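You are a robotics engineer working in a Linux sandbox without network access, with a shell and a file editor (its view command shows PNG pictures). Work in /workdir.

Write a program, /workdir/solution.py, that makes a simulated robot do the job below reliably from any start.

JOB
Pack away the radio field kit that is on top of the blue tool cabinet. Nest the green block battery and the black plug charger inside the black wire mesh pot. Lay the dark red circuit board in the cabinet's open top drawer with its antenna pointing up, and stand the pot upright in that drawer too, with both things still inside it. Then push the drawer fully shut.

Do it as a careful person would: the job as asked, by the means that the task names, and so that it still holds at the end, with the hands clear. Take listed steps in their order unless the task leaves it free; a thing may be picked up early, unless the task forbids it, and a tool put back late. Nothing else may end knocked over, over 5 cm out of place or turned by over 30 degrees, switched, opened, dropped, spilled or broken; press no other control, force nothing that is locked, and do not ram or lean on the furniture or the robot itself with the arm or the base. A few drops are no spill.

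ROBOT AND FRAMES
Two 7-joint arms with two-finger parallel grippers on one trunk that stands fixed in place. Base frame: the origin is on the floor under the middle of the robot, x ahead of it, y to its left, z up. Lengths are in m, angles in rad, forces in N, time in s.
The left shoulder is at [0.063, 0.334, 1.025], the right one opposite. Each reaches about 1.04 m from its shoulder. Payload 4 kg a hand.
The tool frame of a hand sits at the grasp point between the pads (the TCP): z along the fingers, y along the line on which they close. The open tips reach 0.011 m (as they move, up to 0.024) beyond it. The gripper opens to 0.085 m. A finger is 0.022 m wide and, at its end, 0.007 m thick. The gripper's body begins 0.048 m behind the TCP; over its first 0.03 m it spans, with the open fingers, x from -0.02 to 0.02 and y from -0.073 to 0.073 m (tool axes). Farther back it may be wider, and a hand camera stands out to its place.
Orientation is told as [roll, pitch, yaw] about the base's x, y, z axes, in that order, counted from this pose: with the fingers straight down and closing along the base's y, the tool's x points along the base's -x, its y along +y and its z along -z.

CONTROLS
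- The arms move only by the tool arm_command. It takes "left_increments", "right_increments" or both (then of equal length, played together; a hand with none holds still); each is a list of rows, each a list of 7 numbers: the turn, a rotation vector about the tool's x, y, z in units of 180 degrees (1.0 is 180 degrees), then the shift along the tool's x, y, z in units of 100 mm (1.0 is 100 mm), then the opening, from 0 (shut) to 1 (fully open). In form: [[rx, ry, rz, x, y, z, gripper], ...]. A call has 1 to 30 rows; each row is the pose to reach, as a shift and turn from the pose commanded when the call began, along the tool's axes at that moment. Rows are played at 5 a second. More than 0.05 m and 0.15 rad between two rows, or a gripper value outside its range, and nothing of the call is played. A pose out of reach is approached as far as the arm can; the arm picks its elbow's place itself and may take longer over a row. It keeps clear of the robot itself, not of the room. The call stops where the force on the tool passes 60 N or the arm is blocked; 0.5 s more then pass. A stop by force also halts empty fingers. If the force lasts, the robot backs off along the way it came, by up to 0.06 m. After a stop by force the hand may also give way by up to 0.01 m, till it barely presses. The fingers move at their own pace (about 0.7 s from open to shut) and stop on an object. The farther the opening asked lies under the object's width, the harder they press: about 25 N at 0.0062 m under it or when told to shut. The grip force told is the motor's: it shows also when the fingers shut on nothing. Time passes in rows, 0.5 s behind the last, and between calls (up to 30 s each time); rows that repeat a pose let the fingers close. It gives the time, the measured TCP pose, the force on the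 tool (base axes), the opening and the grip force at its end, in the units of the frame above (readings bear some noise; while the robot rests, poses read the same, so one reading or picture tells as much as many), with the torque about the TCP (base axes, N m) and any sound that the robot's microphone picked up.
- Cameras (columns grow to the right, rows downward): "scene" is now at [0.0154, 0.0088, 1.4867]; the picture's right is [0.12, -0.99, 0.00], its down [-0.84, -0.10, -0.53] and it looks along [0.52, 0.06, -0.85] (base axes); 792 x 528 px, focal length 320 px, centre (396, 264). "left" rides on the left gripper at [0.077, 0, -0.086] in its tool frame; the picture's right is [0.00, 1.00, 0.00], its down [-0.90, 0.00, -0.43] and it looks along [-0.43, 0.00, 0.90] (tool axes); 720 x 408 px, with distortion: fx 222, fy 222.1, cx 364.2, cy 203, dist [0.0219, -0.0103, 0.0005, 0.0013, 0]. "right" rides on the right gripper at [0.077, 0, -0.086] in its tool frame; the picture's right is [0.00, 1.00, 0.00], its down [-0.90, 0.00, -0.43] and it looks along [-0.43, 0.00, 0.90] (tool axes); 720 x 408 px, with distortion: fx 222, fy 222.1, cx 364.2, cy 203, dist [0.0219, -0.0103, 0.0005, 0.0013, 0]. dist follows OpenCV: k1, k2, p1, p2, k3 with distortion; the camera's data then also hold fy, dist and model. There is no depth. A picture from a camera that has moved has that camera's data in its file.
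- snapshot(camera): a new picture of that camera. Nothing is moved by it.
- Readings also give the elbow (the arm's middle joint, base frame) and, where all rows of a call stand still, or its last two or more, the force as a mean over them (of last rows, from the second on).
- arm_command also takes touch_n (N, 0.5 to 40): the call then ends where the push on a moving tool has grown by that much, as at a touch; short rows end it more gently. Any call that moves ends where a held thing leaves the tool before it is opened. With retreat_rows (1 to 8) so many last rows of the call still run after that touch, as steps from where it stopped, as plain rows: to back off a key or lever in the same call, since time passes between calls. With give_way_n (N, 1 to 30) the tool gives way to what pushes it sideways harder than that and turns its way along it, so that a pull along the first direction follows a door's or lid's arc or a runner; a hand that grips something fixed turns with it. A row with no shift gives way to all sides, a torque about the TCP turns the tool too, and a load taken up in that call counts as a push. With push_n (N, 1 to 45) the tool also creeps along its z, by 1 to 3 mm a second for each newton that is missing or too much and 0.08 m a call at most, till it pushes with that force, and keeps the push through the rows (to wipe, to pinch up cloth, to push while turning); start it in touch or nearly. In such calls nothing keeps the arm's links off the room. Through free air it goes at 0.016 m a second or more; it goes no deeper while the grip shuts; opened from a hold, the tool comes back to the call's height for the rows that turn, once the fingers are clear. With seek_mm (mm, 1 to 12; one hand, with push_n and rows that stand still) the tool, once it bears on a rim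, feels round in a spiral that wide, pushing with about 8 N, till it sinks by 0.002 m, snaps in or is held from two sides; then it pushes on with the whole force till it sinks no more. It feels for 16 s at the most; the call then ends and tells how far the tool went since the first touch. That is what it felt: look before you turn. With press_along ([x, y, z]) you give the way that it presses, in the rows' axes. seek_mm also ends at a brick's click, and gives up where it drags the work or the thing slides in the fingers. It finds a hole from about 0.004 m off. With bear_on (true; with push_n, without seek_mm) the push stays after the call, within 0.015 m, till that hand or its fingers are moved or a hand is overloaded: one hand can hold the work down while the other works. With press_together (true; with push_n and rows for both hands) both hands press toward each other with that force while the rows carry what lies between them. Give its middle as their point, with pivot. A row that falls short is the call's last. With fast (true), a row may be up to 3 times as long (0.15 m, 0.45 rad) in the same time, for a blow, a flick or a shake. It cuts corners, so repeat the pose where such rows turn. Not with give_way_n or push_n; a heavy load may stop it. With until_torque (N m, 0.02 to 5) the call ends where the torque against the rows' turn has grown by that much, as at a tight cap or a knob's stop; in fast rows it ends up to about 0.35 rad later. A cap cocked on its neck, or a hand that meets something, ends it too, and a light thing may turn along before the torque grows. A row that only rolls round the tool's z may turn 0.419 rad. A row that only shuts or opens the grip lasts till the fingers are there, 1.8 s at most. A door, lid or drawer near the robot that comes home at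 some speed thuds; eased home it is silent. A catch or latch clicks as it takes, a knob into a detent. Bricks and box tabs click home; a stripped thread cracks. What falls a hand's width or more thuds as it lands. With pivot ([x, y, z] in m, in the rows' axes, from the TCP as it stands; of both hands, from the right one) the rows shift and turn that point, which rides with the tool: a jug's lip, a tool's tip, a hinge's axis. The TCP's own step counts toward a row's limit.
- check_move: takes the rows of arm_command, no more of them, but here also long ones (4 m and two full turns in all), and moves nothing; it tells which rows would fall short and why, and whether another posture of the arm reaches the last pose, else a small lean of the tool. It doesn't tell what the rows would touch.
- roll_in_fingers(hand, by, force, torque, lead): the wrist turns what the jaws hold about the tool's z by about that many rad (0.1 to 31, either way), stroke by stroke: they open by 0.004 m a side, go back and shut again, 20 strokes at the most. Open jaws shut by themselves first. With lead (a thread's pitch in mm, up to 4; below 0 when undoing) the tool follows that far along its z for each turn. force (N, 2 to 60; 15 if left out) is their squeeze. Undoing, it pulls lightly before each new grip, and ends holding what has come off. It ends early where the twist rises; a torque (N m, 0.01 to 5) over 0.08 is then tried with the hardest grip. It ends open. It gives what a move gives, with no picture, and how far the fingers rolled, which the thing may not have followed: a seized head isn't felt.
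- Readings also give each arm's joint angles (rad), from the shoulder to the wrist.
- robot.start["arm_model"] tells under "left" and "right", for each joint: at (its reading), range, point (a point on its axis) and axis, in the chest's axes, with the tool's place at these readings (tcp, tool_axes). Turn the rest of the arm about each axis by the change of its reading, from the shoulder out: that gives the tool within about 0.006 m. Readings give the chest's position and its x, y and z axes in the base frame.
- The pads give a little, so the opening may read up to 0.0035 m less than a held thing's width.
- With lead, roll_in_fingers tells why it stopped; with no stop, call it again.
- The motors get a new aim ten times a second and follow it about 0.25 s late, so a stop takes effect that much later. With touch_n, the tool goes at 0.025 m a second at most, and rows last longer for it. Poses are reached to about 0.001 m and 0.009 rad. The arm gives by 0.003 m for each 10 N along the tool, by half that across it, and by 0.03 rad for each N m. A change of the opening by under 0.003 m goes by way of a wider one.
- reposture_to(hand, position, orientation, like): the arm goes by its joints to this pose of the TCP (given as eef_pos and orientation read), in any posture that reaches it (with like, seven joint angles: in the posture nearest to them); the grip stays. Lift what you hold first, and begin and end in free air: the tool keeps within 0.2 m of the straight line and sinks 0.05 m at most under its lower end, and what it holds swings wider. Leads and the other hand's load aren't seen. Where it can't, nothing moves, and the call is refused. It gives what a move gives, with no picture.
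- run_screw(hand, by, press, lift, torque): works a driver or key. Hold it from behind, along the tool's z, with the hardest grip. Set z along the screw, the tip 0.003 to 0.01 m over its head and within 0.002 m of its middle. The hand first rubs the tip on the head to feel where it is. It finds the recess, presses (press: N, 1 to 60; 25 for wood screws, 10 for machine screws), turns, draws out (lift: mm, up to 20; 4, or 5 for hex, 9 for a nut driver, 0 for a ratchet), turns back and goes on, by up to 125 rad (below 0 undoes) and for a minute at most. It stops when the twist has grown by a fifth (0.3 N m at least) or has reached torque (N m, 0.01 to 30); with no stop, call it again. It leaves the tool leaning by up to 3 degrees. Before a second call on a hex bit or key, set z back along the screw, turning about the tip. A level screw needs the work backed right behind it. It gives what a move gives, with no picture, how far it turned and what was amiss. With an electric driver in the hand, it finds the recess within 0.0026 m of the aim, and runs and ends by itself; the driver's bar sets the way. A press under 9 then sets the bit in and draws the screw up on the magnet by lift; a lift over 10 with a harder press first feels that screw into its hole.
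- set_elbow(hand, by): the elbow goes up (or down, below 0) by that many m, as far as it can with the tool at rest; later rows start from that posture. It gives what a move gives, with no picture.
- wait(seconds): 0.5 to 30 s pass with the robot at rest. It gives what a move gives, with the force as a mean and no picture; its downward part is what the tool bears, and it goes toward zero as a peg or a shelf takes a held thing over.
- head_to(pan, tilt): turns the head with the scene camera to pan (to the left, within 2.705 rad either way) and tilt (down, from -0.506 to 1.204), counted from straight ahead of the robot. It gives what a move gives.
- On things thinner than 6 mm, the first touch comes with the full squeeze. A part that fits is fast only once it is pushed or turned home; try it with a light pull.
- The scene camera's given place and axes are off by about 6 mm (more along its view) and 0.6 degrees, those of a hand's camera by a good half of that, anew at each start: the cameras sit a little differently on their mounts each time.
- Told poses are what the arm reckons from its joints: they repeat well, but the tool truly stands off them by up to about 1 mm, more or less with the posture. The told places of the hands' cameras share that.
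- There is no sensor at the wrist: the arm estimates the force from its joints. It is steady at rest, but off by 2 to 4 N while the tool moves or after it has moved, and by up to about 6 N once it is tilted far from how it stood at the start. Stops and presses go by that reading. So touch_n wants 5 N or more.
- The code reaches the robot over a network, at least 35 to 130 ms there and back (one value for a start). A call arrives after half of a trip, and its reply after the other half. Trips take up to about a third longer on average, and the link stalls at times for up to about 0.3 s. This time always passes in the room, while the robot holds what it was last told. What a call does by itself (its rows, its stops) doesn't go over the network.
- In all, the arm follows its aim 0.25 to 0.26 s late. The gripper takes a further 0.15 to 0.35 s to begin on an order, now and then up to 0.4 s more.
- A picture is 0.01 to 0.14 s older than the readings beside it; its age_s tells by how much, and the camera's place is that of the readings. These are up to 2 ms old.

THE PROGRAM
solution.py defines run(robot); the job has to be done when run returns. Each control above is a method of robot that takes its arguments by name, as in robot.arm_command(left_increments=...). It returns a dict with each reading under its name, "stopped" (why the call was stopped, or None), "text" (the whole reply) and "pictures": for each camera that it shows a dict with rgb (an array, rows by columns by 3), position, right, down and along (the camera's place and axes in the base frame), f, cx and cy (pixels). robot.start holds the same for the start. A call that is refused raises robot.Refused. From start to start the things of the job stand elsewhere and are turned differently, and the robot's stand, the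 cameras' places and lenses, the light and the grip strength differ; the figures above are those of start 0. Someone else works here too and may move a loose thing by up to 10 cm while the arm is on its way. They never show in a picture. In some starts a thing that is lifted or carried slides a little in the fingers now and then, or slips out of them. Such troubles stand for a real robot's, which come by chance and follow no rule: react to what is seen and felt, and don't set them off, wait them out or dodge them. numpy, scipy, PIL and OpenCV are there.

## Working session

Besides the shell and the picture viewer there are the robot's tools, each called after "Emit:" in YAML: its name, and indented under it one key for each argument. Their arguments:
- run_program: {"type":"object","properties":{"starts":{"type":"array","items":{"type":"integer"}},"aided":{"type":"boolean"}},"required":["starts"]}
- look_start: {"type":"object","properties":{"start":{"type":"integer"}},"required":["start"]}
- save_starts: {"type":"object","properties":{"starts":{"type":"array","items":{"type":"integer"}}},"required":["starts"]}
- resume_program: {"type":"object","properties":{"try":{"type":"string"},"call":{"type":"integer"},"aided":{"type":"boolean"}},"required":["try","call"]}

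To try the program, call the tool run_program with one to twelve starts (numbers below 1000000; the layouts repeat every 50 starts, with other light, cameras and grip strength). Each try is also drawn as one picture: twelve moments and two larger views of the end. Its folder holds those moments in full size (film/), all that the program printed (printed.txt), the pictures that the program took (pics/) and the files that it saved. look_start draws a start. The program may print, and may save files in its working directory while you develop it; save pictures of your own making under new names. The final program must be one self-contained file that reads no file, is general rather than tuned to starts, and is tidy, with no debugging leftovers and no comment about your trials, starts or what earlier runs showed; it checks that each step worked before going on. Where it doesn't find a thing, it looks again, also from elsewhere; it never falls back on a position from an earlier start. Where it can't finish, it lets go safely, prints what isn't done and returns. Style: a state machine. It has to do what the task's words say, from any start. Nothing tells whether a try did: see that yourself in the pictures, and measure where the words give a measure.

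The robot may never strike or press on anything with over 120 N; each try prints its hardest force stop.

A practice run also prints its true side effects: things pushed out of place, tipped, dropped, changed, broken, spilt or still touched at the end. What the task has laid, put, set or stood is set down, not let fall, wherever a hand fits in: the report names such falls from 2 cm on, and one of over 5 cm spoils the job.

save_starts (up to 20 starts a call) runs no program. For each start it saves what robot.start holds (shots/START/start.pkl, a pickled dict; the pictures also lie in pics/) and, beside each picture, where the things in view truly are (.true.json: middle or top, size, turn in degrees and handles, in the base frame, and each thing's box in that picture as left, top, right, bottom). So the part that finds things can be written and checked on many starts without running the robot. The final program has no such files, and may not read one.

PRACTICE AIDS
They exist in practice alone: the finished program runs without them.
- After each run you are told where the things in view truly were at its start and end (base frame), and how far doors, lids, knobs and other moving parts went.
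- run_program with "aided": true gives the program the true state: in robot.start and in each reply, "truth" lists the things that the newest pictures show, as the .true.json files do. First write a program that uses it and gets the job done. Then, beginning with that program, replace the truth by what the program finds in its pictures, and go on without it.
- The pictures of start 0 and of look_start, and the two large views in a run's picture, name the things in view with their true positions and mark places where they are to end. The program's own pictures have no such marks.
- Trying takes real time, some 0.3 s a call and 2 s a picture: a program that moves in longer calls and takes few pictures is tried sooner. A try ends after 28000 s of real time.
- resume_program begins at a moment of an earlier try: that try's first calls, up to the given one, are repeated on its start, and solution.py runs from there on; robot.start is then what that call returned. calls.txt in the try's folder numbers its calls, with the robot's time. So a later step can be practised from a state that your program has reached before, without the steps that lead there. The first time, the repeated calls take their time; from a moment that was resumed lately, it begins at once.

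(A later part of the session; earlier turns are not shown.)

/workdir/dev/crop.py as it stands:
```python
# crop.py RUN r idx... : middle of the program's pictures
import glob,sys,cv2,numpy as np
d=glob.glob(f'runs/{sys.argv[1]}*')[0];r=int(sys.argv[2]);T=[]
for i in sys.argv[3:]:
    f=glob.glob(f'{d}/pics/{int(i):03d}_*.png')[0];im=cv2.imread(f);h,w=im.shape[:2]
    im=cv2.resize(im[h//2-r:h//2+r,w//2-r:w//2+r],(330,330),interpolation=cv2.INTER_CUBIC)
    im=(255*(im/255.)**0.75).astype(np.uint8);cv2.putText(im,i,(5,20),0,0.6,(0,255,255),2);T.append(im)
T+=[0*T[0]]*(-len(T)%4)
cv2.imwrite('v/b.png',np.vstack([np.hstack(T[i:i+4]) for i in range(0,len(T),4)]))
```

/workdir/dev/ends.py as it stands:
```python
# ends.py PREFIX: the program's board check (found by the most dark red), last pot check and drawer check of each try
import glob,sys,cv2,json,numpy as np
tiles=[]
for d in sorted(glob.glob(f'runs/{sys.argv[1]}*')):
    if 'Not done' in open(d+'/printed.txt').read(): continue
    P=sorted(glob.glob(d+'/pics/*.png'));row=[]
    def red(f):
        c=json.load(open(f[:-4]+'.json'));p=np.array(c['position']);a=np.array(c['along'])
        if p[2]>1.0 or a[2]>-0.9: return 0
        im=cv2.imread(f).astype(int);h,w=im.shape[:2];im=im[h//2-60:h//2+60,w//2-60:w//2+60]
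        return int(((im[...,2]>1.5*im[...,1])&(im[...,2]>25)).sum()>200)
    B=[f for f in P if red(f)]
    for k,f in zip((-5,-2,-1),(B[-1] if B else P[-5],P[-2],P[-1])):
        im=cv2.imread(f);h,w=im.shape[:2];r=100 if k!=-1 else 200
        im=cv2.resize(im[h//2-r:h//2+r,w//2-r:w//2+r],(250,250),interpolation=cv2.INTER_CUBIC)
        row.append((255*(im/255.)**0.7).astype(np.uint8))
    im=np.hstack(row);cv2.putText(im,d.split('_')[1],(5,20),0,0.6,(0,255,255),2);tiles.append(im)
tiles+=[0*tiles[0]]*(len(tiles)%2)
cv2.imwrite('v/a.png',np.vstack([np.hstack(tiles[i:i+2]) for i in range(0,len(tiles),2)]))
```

View /workdir/v/a.png

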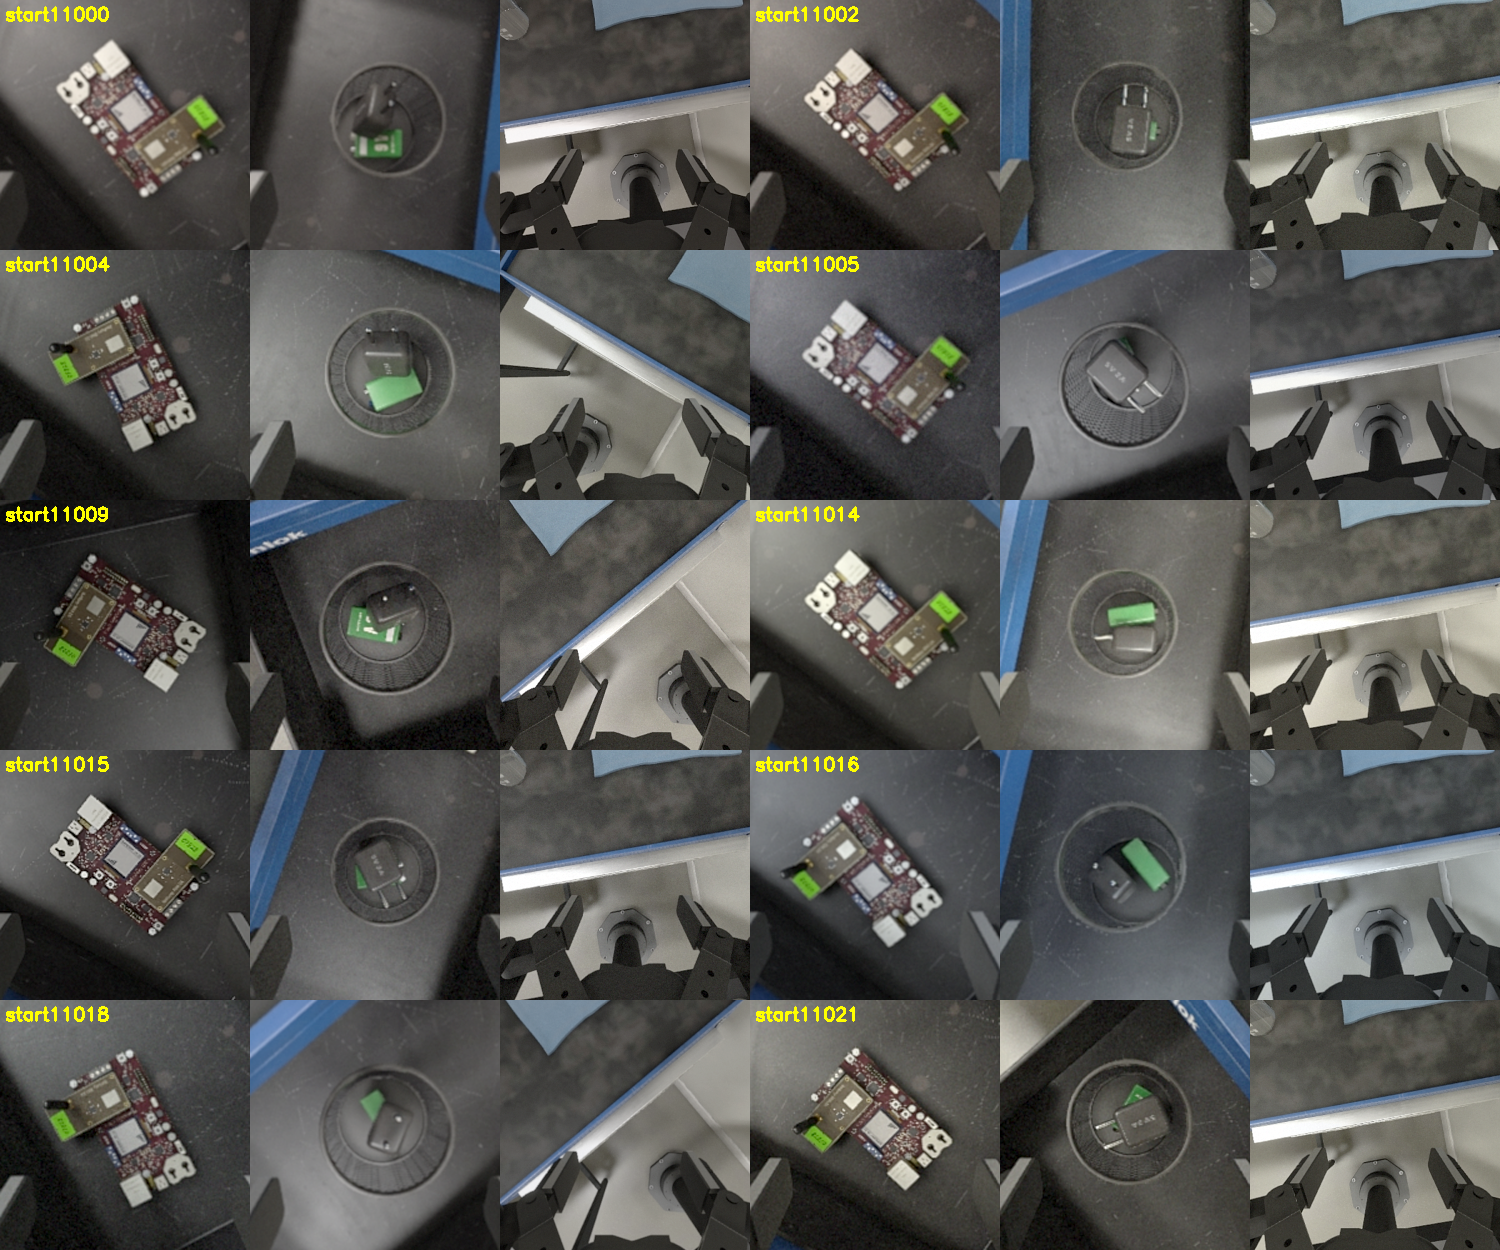

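Emit:
run_program:
  starts: [11023,11025,11026,11028,11031,11032,11034,11038,11039,11042]
  aided: false

```text
start 11023: the program ran to its end; ended at 379 s after 171 calls; force stops 0; side effects: none; picture: runs/041_start11023/film.png
truly, at the start (base frame, m): block battery middle [0.963, 0.076, 0.874], turned 74.0 degrees; pen pot middle [0.764, -0.034, 0.899], turned -79.0 degrees; plug charger middle [0.806, 0.204, 0.862], turned 110.0 degrees; dark red radio development board middle [0.813, -0.224, 0.858], turned -3.0 degrees; top tool cabinet drawer inside top [0.716, -0.04, 0.706], turned -90.0 degrees; top tool cabinet drawer middle [0.619, -0.04, 0.741], slid to 0.2 (shut 0.0, open 0.375)
truly, at the end (base frame, m): block battery middle [0.834, 0.013, 0.724], turned 23.0 degrees; pen pot middle [0.841, 0.029, 0.755], turned -66.0 degrees; plug charger middle [0.846, 0.044, 0.76], turned 49.0 degrees; dark red radio development board middle [0.805, -0.179, 0.714], turned 146.0 degrees; top tool cabinet drawer middle [0.819, -0.04, 0.741], slid to -0.0 (shut 0.0, open 0.375)
truly, parts that move: top tool cabinet drawer slides from 0 (shut) to 375 (open) mm: 200 at the start, -0 to 200 on the way, -0 at the end; TARE key slides from 0 (shut) to 2 (open) mm: -0 at the start, -0 to -0 on the way, -0 at the end; hot plate switch turns from -12 (shut) to 12 (open) degrees: -12 at the start, -12 to -12 on the way, -12 at the end; hot plate heat knob turns from -120 (shut) to 120 (open) degrees: -0 at the start, -0 to -0 on the way, -0 at the end; hot plate cooling rotor turns from 0 (shut) to 360 (open) degrees: 0 at the start, 0 to 0 on the way, 0 at the end; second tool cabinet drawer slides from 0 (shut) to 375 (open) mm: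 0 at the start, 0 to 0 on the way, 0 at the end
The battery is on a handier spot.
The battery is in the pot.
The charger is in the pot.
The circuit board is in the drawer.
The pot is in the drawer.
The drawer is shut, and the job is done.

start 11025: the program ran to its end; ended at 403 s after 175 calls; force stops 0; side effects: none; picture: runs/041_start11025/film.png
truly, at the start (base frame, m): block battery middle [0.916, 0.153, 0.874], turned -180.0 degrees; pen pot middle [0.7, -0.003, 0.899], turned 141.0 degrees; plug charger middle [0.857, 0.128, 0.862], turned 179.0 degrees; dark red radio development board middle [0.723, -0.23, 0.858], turned 162.0 degrees; top tool cabinet drawer inside top [0.666, 0.01, 0.706], turned -90.0 degrees; top tool cabinet drawer middle [0.569, 0.01, 0.741], slid to 0.2 (shut 0.0, open 0.375)
truly, at the end (base frame, m): block battery middle [0.791, 0.048, 0.724], turned -53.0 degrees; pen pot middle [0.789, 0.043, 0.755], turned 138.0 degrees; plug charger middle [0.795, 0.046, 0.768], turned -81.0 degrees; dark red radio development board middle [0.756, -0.164, 0.714], turned 177.0 degrees; top tool cabinet drawer middle [0.769, 0.01, 0.741], slid to -0.0 (shut 0.0, open 0.375); TARE key middle [0.611, 0.447, 0.822], slid to -0.0 (shut 0.0, open 0.002)
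truly, parts that move: top tool cabinet drawer slides from 0 (shut) to 375 (open) mm: 200 at the start, -0 to 200 on the way, -0 at the end; TARE key slides from 0 (shut) to 2 (open) mm: -0 at the start, -0 to -0 on the way, -0 at the end; hot plate switch turns from -12 (shut) to 12 (open) degrees: -12 at the start, -12 to -12 on the way, -12 at the end; hot plate heat knob turns from -120 (shut) to 120 (open) degrees: -0 at the start, -0 to -0 on the way, -0 at the end; hot plate cooling rotor turns from 0 (shut) to 360 (open) degrees: 0 at the start, 0 to 0 on the way, 0 at the end
The battery is on a handier spot.
The battery is in the pot.
The charger is in the pot.
The circuit board is in the drawer.
The pot is in the drawer.
The drawer is shut, and the job is done.

start 11026: the program ran to its end; ended at 317 s after 132 calls; force stops 0; side effects: none; picture: runs/041_start11026/film.png
truly, at the start (base frame, m): block battery middle [0.681, -0.108, 0.874], turned -66.0 degrees; pen pot middle [0.758, -0.115, 0.899], turned -87.0 degrees; plug charger middle [0.854, 0.025, 0.862], turned 29.0 degrees; dark red radio development board middle [0.689, -0.33, 0.858], turned -2.0 degrees; top tool cabinet drawer inside top [0.666, -0.09, 0.706], turned -90.0 degrees; top tool cabinet drawer middle [0.569, -0.09, 0.741], slid to 0.2 (shut 0.0, open 0.375); TARE key middle [0.611, 0.347, 0.822], slid to -0.0 (shut 0.0, open 0.002); stub antenna middle [0.725, -0.371, 0.896], turned -2.0 degrees
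truly, at the end (base frame, m): block battery middle [0.781, -0.079, 0.724], turned -45.0 degrees; pen pot middle [0.791, -0.09, 0.755], turned -73.0 degrees; plug charger middle [0.799, -0.098, 0.732], turned -113.0 degrees; dark red radio development board middle [0.756, -0.297, 0.714], turned 42.0 degrees; top tool cabinet drawer middle [0.769, -0.09, 0.741], slid to -0.0 (shut 0.0, open 0.375); TARE key middle [0.611, 0.347, 0.822], slid to -0.0 (shut 0.0, open 0.002)
truly, parts that move: top tool cabinet drawer slides from 0 (shut) to 375 (open) mm: 200 at the start, -0 to 200 on the way, -0 at the end; TARE key slides from 0 (shut) to 2 (open) mm: -0 at the start, -0 to -0 on the way, -0 at the end; hot plate switch turns from -12 (shut) to 12 (open) degrees: -12 at the start, -12 to -12 on the way, -12 at the end; hot plate heat knob turns from -120 (shut) to 120 (open) degrees: -0 at the start, -0 to -0 on the way, -0 at the end
The battery is in the pot.
The charger is in the pot.
The circuit board is in the drawer.
The pot is in the drawer.
The drawer is shut, and the job is done.

start 11028: the program ran to its end; ended at 347 s after 163 calls; force stops 0; side effects: none; picture: runs/041_start11028/film.png
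truly, at the start (base frame, m): block battery middle [0.863, 0.086, 0.874], turned -136.0 degrees; pen pot middle [0.695, -0.048, 0.899], turned -14.0 degrees; plug charger middle [0.882, 0.262, 0.862], turned 9.0 degrees; dark red radio development board middle [0.673, -0.238, 0.858], turned 96.0 degrees; top tool cabinet drawer inside top [0.616, -0.04, 0.706], turned -90.0 degrees; top tool cabinet drawer middle [0.519, -0.04, 0.741], slid to 0.2 (shut 0.0, open 0.375); stub antenna middle [0.709, -0.196, 0.896], turned 96.0 degrees; radio module middle [0.702, -0.21, 0.867], turned 96.0 degrees; TARE key middle [0.561, 0.397, 0.822], slid to -0.0 (shut 0.0, open 0.002)
truly, at the end (base frame, m): block battery middle [0.739, -0.012, 0.719], turned -106.0 degrees; pen pot middle [0.744, -0.006, 0.755], turned 1.0 degrees; plug charger middle [0.747, -0.01, 0.74], turned -139.0 degrees; dark red radio development board middle [0.709, -0.215, 0.714], turned 4.0 degrees; top tool cabinet drawer middle [0.719, -0.04, 0.741], slid to -0.0 (shut 0.0, open 0.375); TARE key middle [0.561, 0.397, 0.822], slid to -0.0 (shut 0.0, open 0.002)
truly, parts that move: top tool cabinet drawer slides from 0 (shut) to 375 (open) mm: 200 at the start, -0 to 200 on the way, -0 at the end; TARE key slides from 0 (shut) to 2 (open) mm: -0 at the start, -0 to -0 on the way, -0 at the end; hot plate switch turns from -12 (shut) to 12 (open) degrees: -12 at the start, -12 to -12 on the way, -12 at the end; hot plate heat knob turns from -120 (shut) to 120 (open) degrees: -0 at the start, -0 to -0 on the way, -0 at the end; hot plate cooling rotor turns from 0 (shut) to 360 (open) degrees: 0 at the start, 0 to 0 on the way, 0 at the end; second tool cabinet drawer slides from 0 (shut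) to 375 (open) mm: 0 at the start, 0 to 0 on the way, 0 at the end
The battery is in the pot.
The charger is on a handier spot.
The charger is in the pot.
The circuit board is in the drawer.
The pot is in the drawer.
The drawer is shut, and the job is done.

start 11031: the program ran to its end; ended at 312 s after 136 calls; force stops 0; side effects: none; picture: runs/041_start11031/film.png
truly, at the start (base frame, m): block battery middle [0.769, 0.067, 0.874], turned 99.0 degrees; pen pot middle [0.743, -0.049, 0.899], turned 32.0 degrees; plug charger middle [0.849, 0.136, 0.862], turned -1.0 degrees; dark red radio development board middle [0.726, -0.226, 0.858], turned 6.0 degrees; top tool cabinet drawer inside top [0.666, 0.01, 0.706], turned -90.0 degrees; top tool cabinet drawer middle [0.569, 0.01, 0.741], slid to 0.2 (shut 0.0, open 0.375); stub antenna middle [0.768, -0.262, 0.896], turned 6.0 degrees; radio module middle [0.754, -0.255, 0.867], turned 6.0 degrees
truly, at the end (base frame, m): block battery middle [0.785, 0.039, 0.724], turned 80.0 degrees; pen pot middle [0.792, 0.046, 0.755], turned 47.0 degrees; plug charger middle [0.798, 0.062, 0.741], turned 77.0 degrees; dark red radio development board middle [0.757, -0.164, 0.714], turned 6.0 degrees; top tool cabinet drawer middle [0.769, 0.01, 0.741], slid to -0.0 (shut 0.0, open 0.375); TARE key middle [0.611, 0.447, 0.822], slid to -0.0 (shut 0.0, open 0.002)
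truly, parts that move: top tool cabinet drawer slides from 0 (shut) to 375 (open) mm: 200 at the start, -0 to 200 on the way, -0 at the end; TARE key slides from 0 (shut) to 2 (open) mm: -0 at the start, -0 to -0 on the way, -0 at the end; hot plate switch turns from -12 (shut) to 12 (open) degrees: -12 at the start, -12 to -12 on the way, -12 at the end; hot plate heat knob turns from -120 (shut) to 120 (open) degrees: -0 at the start, -0 to -0 on the way, -0 at the end; second tool cabinet drawer slides from 0 (shut) to 375 (open) mm: 0 at the start, 0 to 0 on the way, 0 at the end
The battery is in the pot.
The charger is in the pot.
The circuit board is in the drawer.
The pot is in the drawer.
The drawer is shut, and the job is done.

start 11032: the program ran to its end; ended at 362 s after 160 calls; force stops 0; side effects: none; picture: runs/041_start11032/film.png
truly, at the start (base frame, m): block battery middle [0.864, 0.123, 0.874], turned 2.0 degrees; pen pot middle [0.689, -0.053, 0.899], turned 178.0 degrees; plug charger middle [0.778, 0.061, 0.862], turned 55.0 degrees; dark red radio development board middle [0.68, -0.296, 0.858], turned 134.0 degrees; top tool cabinet drawer inside top [0.616, -0.04, 0.706], turned -90.0 degrees; top tool cabinet drawer middle [0.519, -0.04, 0.741], slid to 0.2 (shut 0.0, open 0.375); TARE key middle [0.561, 0.397, 0.822], slid to -0.0 (shut 0.0, open 0.002); empty beaker middle [0.8, 0.16, 0.897], turned -90.0 degrees
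truly, at the end (base frame, m): block battery middle [0.751, -0.001, 0.719], turned 90.0 degrees; pen pot middle [0.744, -0.006, 0.755], turned -170.0 degrees; plug charger middle [0.746, -0.009, 0.74], turned -170.0 degrees; dark red radio development board middle [0.708, -0.215, 0.714], turned 180.0 degrees; top tool cabinet drawer middle [0.719, -0.04, 0.741], slid to -0.0 (shut 0.0, open 0.375); TARE key middle [0.561, 0.397, 0.822], slid to -0.0 (shut 0.0, open 0.002)
truly, parts that move: top tool cabinet drawer slides from 0 (shut) to 375 (open) mm: 200 at the start, -0 to 200 on the way, -0 at the end; TARE key slides from 0 (shut) to 2 (open) mm: -0 at the start, -0 to -0 on the way, -0 at the end; hot plate switch turns from -12 (shut) to 12 (open) degrees: -12 at the start, -12 to -12 on the way, -12 at the end; hot plate heat knob turns from -120 (shut) to 120 (open) degrees: -0 at the start, -0 to -0 on the way, -0 at the end; hot plate cooling rotor turns from 0 (shut) to 360 (open) degrees: 0 at the start, 0 to 0 on the way, 0 at the end; second tool cabinet drawer slides from 0 (shut) to 375 (open) mm: 0 at the start, 0 to 0 on the way, 0 at the end
The battery is on a handier spot.
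The battery is in the pot.
The charger is in the pot.
The circuit board is in the drawer.
The pot is in the drawer.
The drawer is shut, and the job is done.

start 11034: the program ran to its end; ended at 262 s after 124 calls; force stops 0; side effects: none; picture: runs/041_start11034/film.png
truly, at the start (base frame, m): block battery middle [0.664, -0.039, 0.874], turned -126.0 degrees; pen pot middle [0.62, -0.11, 0.899], turned -90.0 degrees; plug charger middle [0.797, -0.014, 0.862], turned -137.0 degrees; dark red radio development board middle [0.612, -0.316, 0.858], turned 143.0 degrees; top tool cabinet drawer inside top [0.566, -0.09, 0.706], turned -90.0 degrees; top tool cabinet drawer middle [0.469, -0.09, 0.741], slid to 0.2 (shut 0.0, open 0.375); stub antenna middle [0.607, -0.261, 0.896], turned 143.0 degrees; TARE key middle [0.511, 0.347, 0.822], slid to -0.0 (shut 0.0, open 0.002); radio module middle [0.611, -0.276, 0.867], turned 143.0 degrees; empty beaker middle [0.75, 0.11, 0.897], turned -90.0 degrees; parts scale middle [0.565, 0.385, 0.811], turned -90.0 degrees
truly, at the end (base frame, m): top tool cabinet drawer middle [0.669, -0.09, 0.741], slid to -0.0 (shut 0.0, open 0.375); TARE key middle [0.511, 0.347, 0.822], slid to -0.0 (shut 0.0, open 0.002); parts scale middle [0.565, 0.385, 0.811], turned -90.0 degrees; purple pasted board middle [0.565, 0.54, 0.801], turned -78.0 degrees
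truly, parts that move: top tool cabinet drawer slides from 0 (shut) to 375 (open) mm: 200 at the start, -0 to 200 on the way, -0 at the end; TARE key slides from 0 (shut) to 2 (open) mm: -0 at the start, -0 to -0 on the way, -0 at the end; hot plate switch turns from -12 (shut) to 12 (open) degrees: -12 at the start, -12 to -12 on the way, -12 at the end; hot plate heat knob turns from -120 (shut) to 120 (open) degrees: -0 at the start, -0 to -0 on the way, -0 at the end
The battery is in the pot.
The charger is in the pot.
The circuit board is in the drawer.
The pot is in the drawer.
The drawer is shut, and the job is done.

start 11038: the program ran to its end; ended at 279 s after 130 calls; force stops 0; side effects: none; picture: runs/041_start11038/film.png
truly, at the start (base frame, m): block battery middle [0.799, 0.023, 0.874], turned -56.0 degrees; pen pot middle [0.638, -0.044, 0.899], turned -16.0 degrees; plug charger middle [0.682, 0.248, 0.862], turned 143.0 degrees; dark red radio development board middle [0.621, -0.268, 0.858], turned 56.0 degrees; top tool cabinet drawer inside top [0.566, -0.04, 0.706], turned -90.0 degrees; top tool cabinet drawer middle [0.469, -0.04, 0.741], slid to 0.2 (shut 0.0, open 0.375); stub antenna middle [0.675, -0.259, 0.896], turned 56.0 degrees; radio module middle [0.66, -0.264, 0.867], turned 56.0 degrees; TARE key middle [0.511, 0.397, 0.822], slid to -0.0 (shut 0.0, open 0.002); empty beaker middle [0.75, 0.16, 0.897], turned -90.0 degrees; parts scale middle [0.565, 0.435, 0.811], turned -90.0 degrees
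truly, at the end (base frame, m): top tool cabinet drawer middle [0.669, -0.04, 0.741], slid to -0.0 (shut 0.0, open 0.375); TARE key middle [0.511, 0.397, 0.822], slid to -0.0 (shut 0.0, open 0.002); parts scale middle [0.565, 0.435, 0.811], turned -90.0 degrees
truly, parts that move: top tool cabinet drawer slides from 0 (shut) to 375 (open) mm: 200 at the start, -0 to 200 on the way, -0 at the end; TARE key slides from 0 (shut) to 2 (open) mm: -0 at the start, -0 to -0 on the way, -0 at the end; hot plate switch turns from -12 (shut) to 12 (open) degrees: -12 at the start, -12 to -12 on the way, -12 at the end; hot plate heat knob turns from -120 (shut) to 120 (open) degrees: -0 at the start, -0 to -0 on the way, -0 at the end; hot plate cooling rotor turns from 0 (shut) to 360 (open) degrees: 0 at the start, 0 to 0 on the way, 0 at the end
The battery is in the pot.
The charger is in the pot.
The circuit board is in the drawer.
The pot is in the drawer.
The drawer is shut, and the job is done.

start 11039: the program ran to its end; ended at 300 s after 131 calls; force stops 0; side effects: none; picture: runs/041_start11039/film.png
truly, at the start (base frame, m): block battery middle [0.573, 0.133, 0.874], turned 161.0 degrees; pen pot middle [0.611, -0.053, 0.899], turned -171.0 degrees; plug charger middle [0.832, 0.117, 0.862], turned 174.0 degrees; dark red radio development board middle [0.604, -0.214, 0.859], turned 79.0 degrees; top tool cabinet drawer inside top [0.566, 0.01, 0.706], turned -90.0 degrees; top tool cabinet drawer middle [0.469, 0.01, 0.741], slid to 0.2 (shut 0.0, open 0.375)
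truly, at the end (base frame, m): top tool cabinet drawer middle [0.669, 0.01, 0.741], slid to -0.0 (shut 0.0, open 0.375); TARE key middle [0.511, 0.447, 0.822], slid to -0.0 (shut 0.0, open 0.002); parts scale middle [0.565, 0.485, 0.811], turned -90.0 degrees
truly, parts that move: top tool cabinet drawer slides from 0 (shut) to 375 (open) mm: 200 at the start, -0 to 200 on the way, -0 at the end; TARE key slides from 0 (shut) to 2 (open) mm: -0 at the start, -0 to -0 on the way, -0 at the end; hot plate switch turns from -12 (shut) to 12 (open) degrees: -12 at the start, -12 to -12 on the way, -12 at the end; hot plate heat knob turns from -120 (shut) to 120 (open) degrees: -0 at the start, -0 to -0 on the way, -0 at the end; hot plate cooling rotor turns from 0 (shut) to 360 (open) degrees: 0 at the start, 0 to 0 on the way, 0 at the end
The battery is in the pot.
The charger is in the pot.
The circuit board is in the drawer.
The pot is in the drawer.
The drawer is shut, and the job is done.

start 11042: the program ran to its end; ended at 393 s after 182 calls; force stops 0; side effects: none; picture: runs/041_start11042/film.png
truly, at the start (base frame, m): block battery middle [0.768, 0.1, 0.874], turned 90.0 degrees; pen pot middle [0.789, -0.05, 0.899], turned 70.0 degrees; plug charger middle [0.906, 0.041, 0.862], turned -60.0 degrees; dark red radio development board middle [0.802, -0.269, 0.858], turned 4.0 degrees; top tool cabinet drawer inside top [0.716, -0.04, 0.706], turned -90.0 degrees; top tool cabinet drawer middle [0.619, -0.04, 0.741], slid to 0.2 (shut 0.0, open 0.375)
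truly, at the end (base frame, m): block battery middle [0.844, 0.014, 0.719], turned -76.0 degrees; pen pot middle [0.842, 0.029, 0.755], turned 85.0 degrees; plug charger middle [0.836, 0.041, 0.728], turned -167.0 degrees; dark red radio development board middle [0.82, -0.18, 0.714], turned 139.0 degrees; top tool cabinet drawer middle [0.819, -0.04, 0.741], slid to -0.0 (shut 0.0, open 0.375)
truly, parts that move: top tool cabinet drawer slides from 0 (shut) to 375 (open) mm: 200 at the start, -0 to 200 on the way, -0 at the end; TARE key slides from 0 (shut) to 2 (open) mm: -0 at the start, -0 to -0 on the way, -0 at the end; hot plate switch turns from -12 (shut) to 12 (open) degrees: -12 at the start, -12 to -12 on the way, -12 at the end; hot plate heat knob turns from -120 (shut) to 120 (open) degrees: -0 at the start, -0 to -0 on the way, -0 at the end; hot plate cooling rotor turns from 0 (shut) to 360 (open) degrees: 0 at the start, 0 to 0 on the way, 0 at the end
The battery is in the pot.
The charger is on a handier spot.
The charger is in the pot.
The circuit board is in the drawer.
The pot is in the drawer.
The drawer is shut, and the job is done.
```

```bash
cd /workdir; ids=$(ls runs/040_start11004/pics | grep png | sed -n '9,20p' | cut -c1-3 | tr '\n' ' '); echo $ids; python3 dev/crop.py 040_start11004 130 $ids
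```

```text
034 042 061 065 070 080 083 089 093 097 101 106
```

View /workdir/v/b.png

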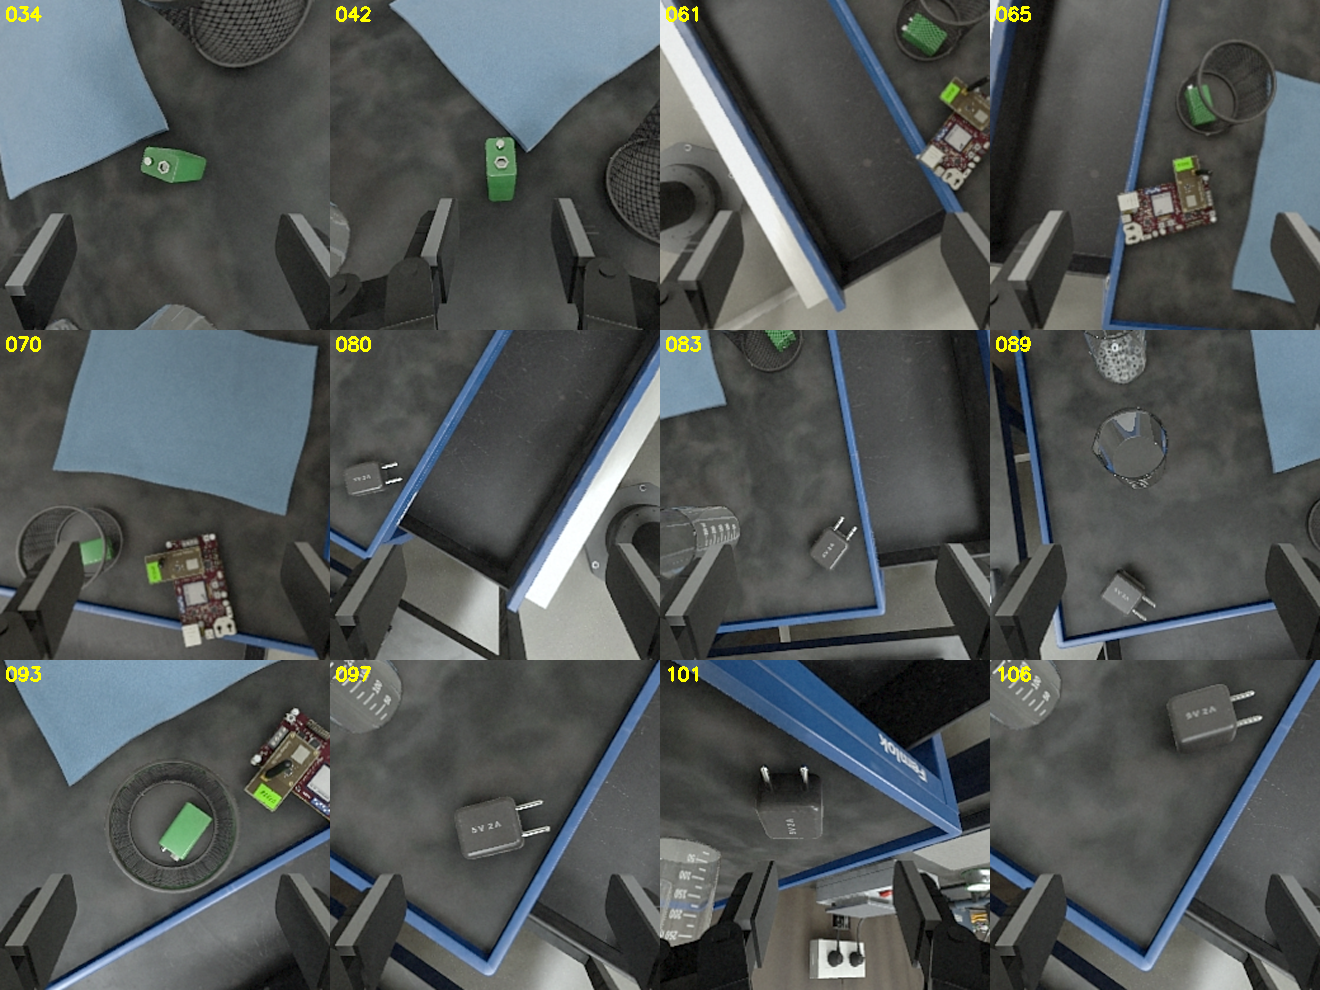

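```bash
cd /workdir; python3 dev/ends.py 041; md5sum solution.py runs/039_start10003/solution.py runs/040_start11000/solution.py runs/041_start11042/solution.py; grep -n -E "^(import|from) |open\(|np\.(load|save)|imread|imwrite|truth" solution.py
```

```text
e23d32846406aee3053533fa627a3f5f  solution.py
e23d32846406aee3053533fa627a3f5f  runs/039_start10003/solution.py
e23d32846406aee3053533fa627a3f5f  runs/040_start11000/solution.py
e23d32846406aee3053533fa627a3f5f  runs/041_start11042/solution.py
8:from collections import Counter
9:from contextlib import suppress
10:from copy import copy
11:from dataclasses import dataclass, field, replace
12:from enum import Enum, auto
13:from itertools import product
15:import cv2
16:import numpy as np
17:from scipy.optimize import least_squares
18:from scipy.spatial.transform import Rotation
```

View /workdir/v/a.png

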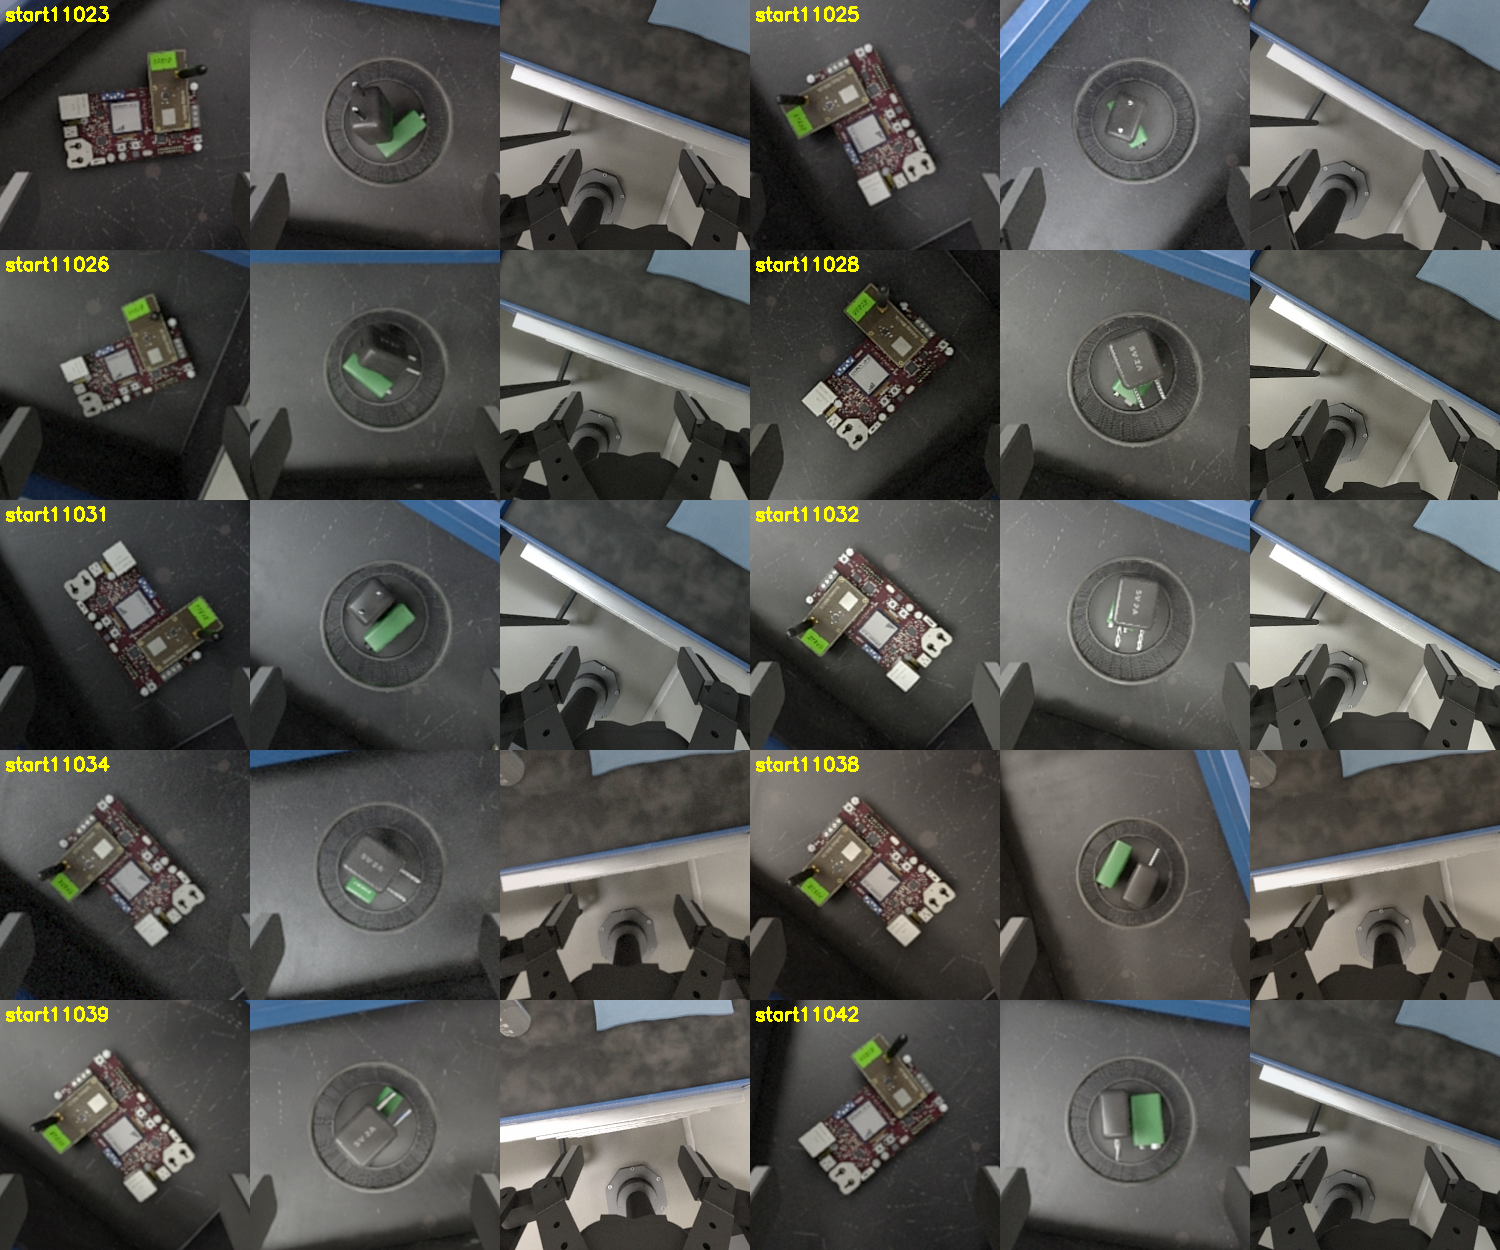

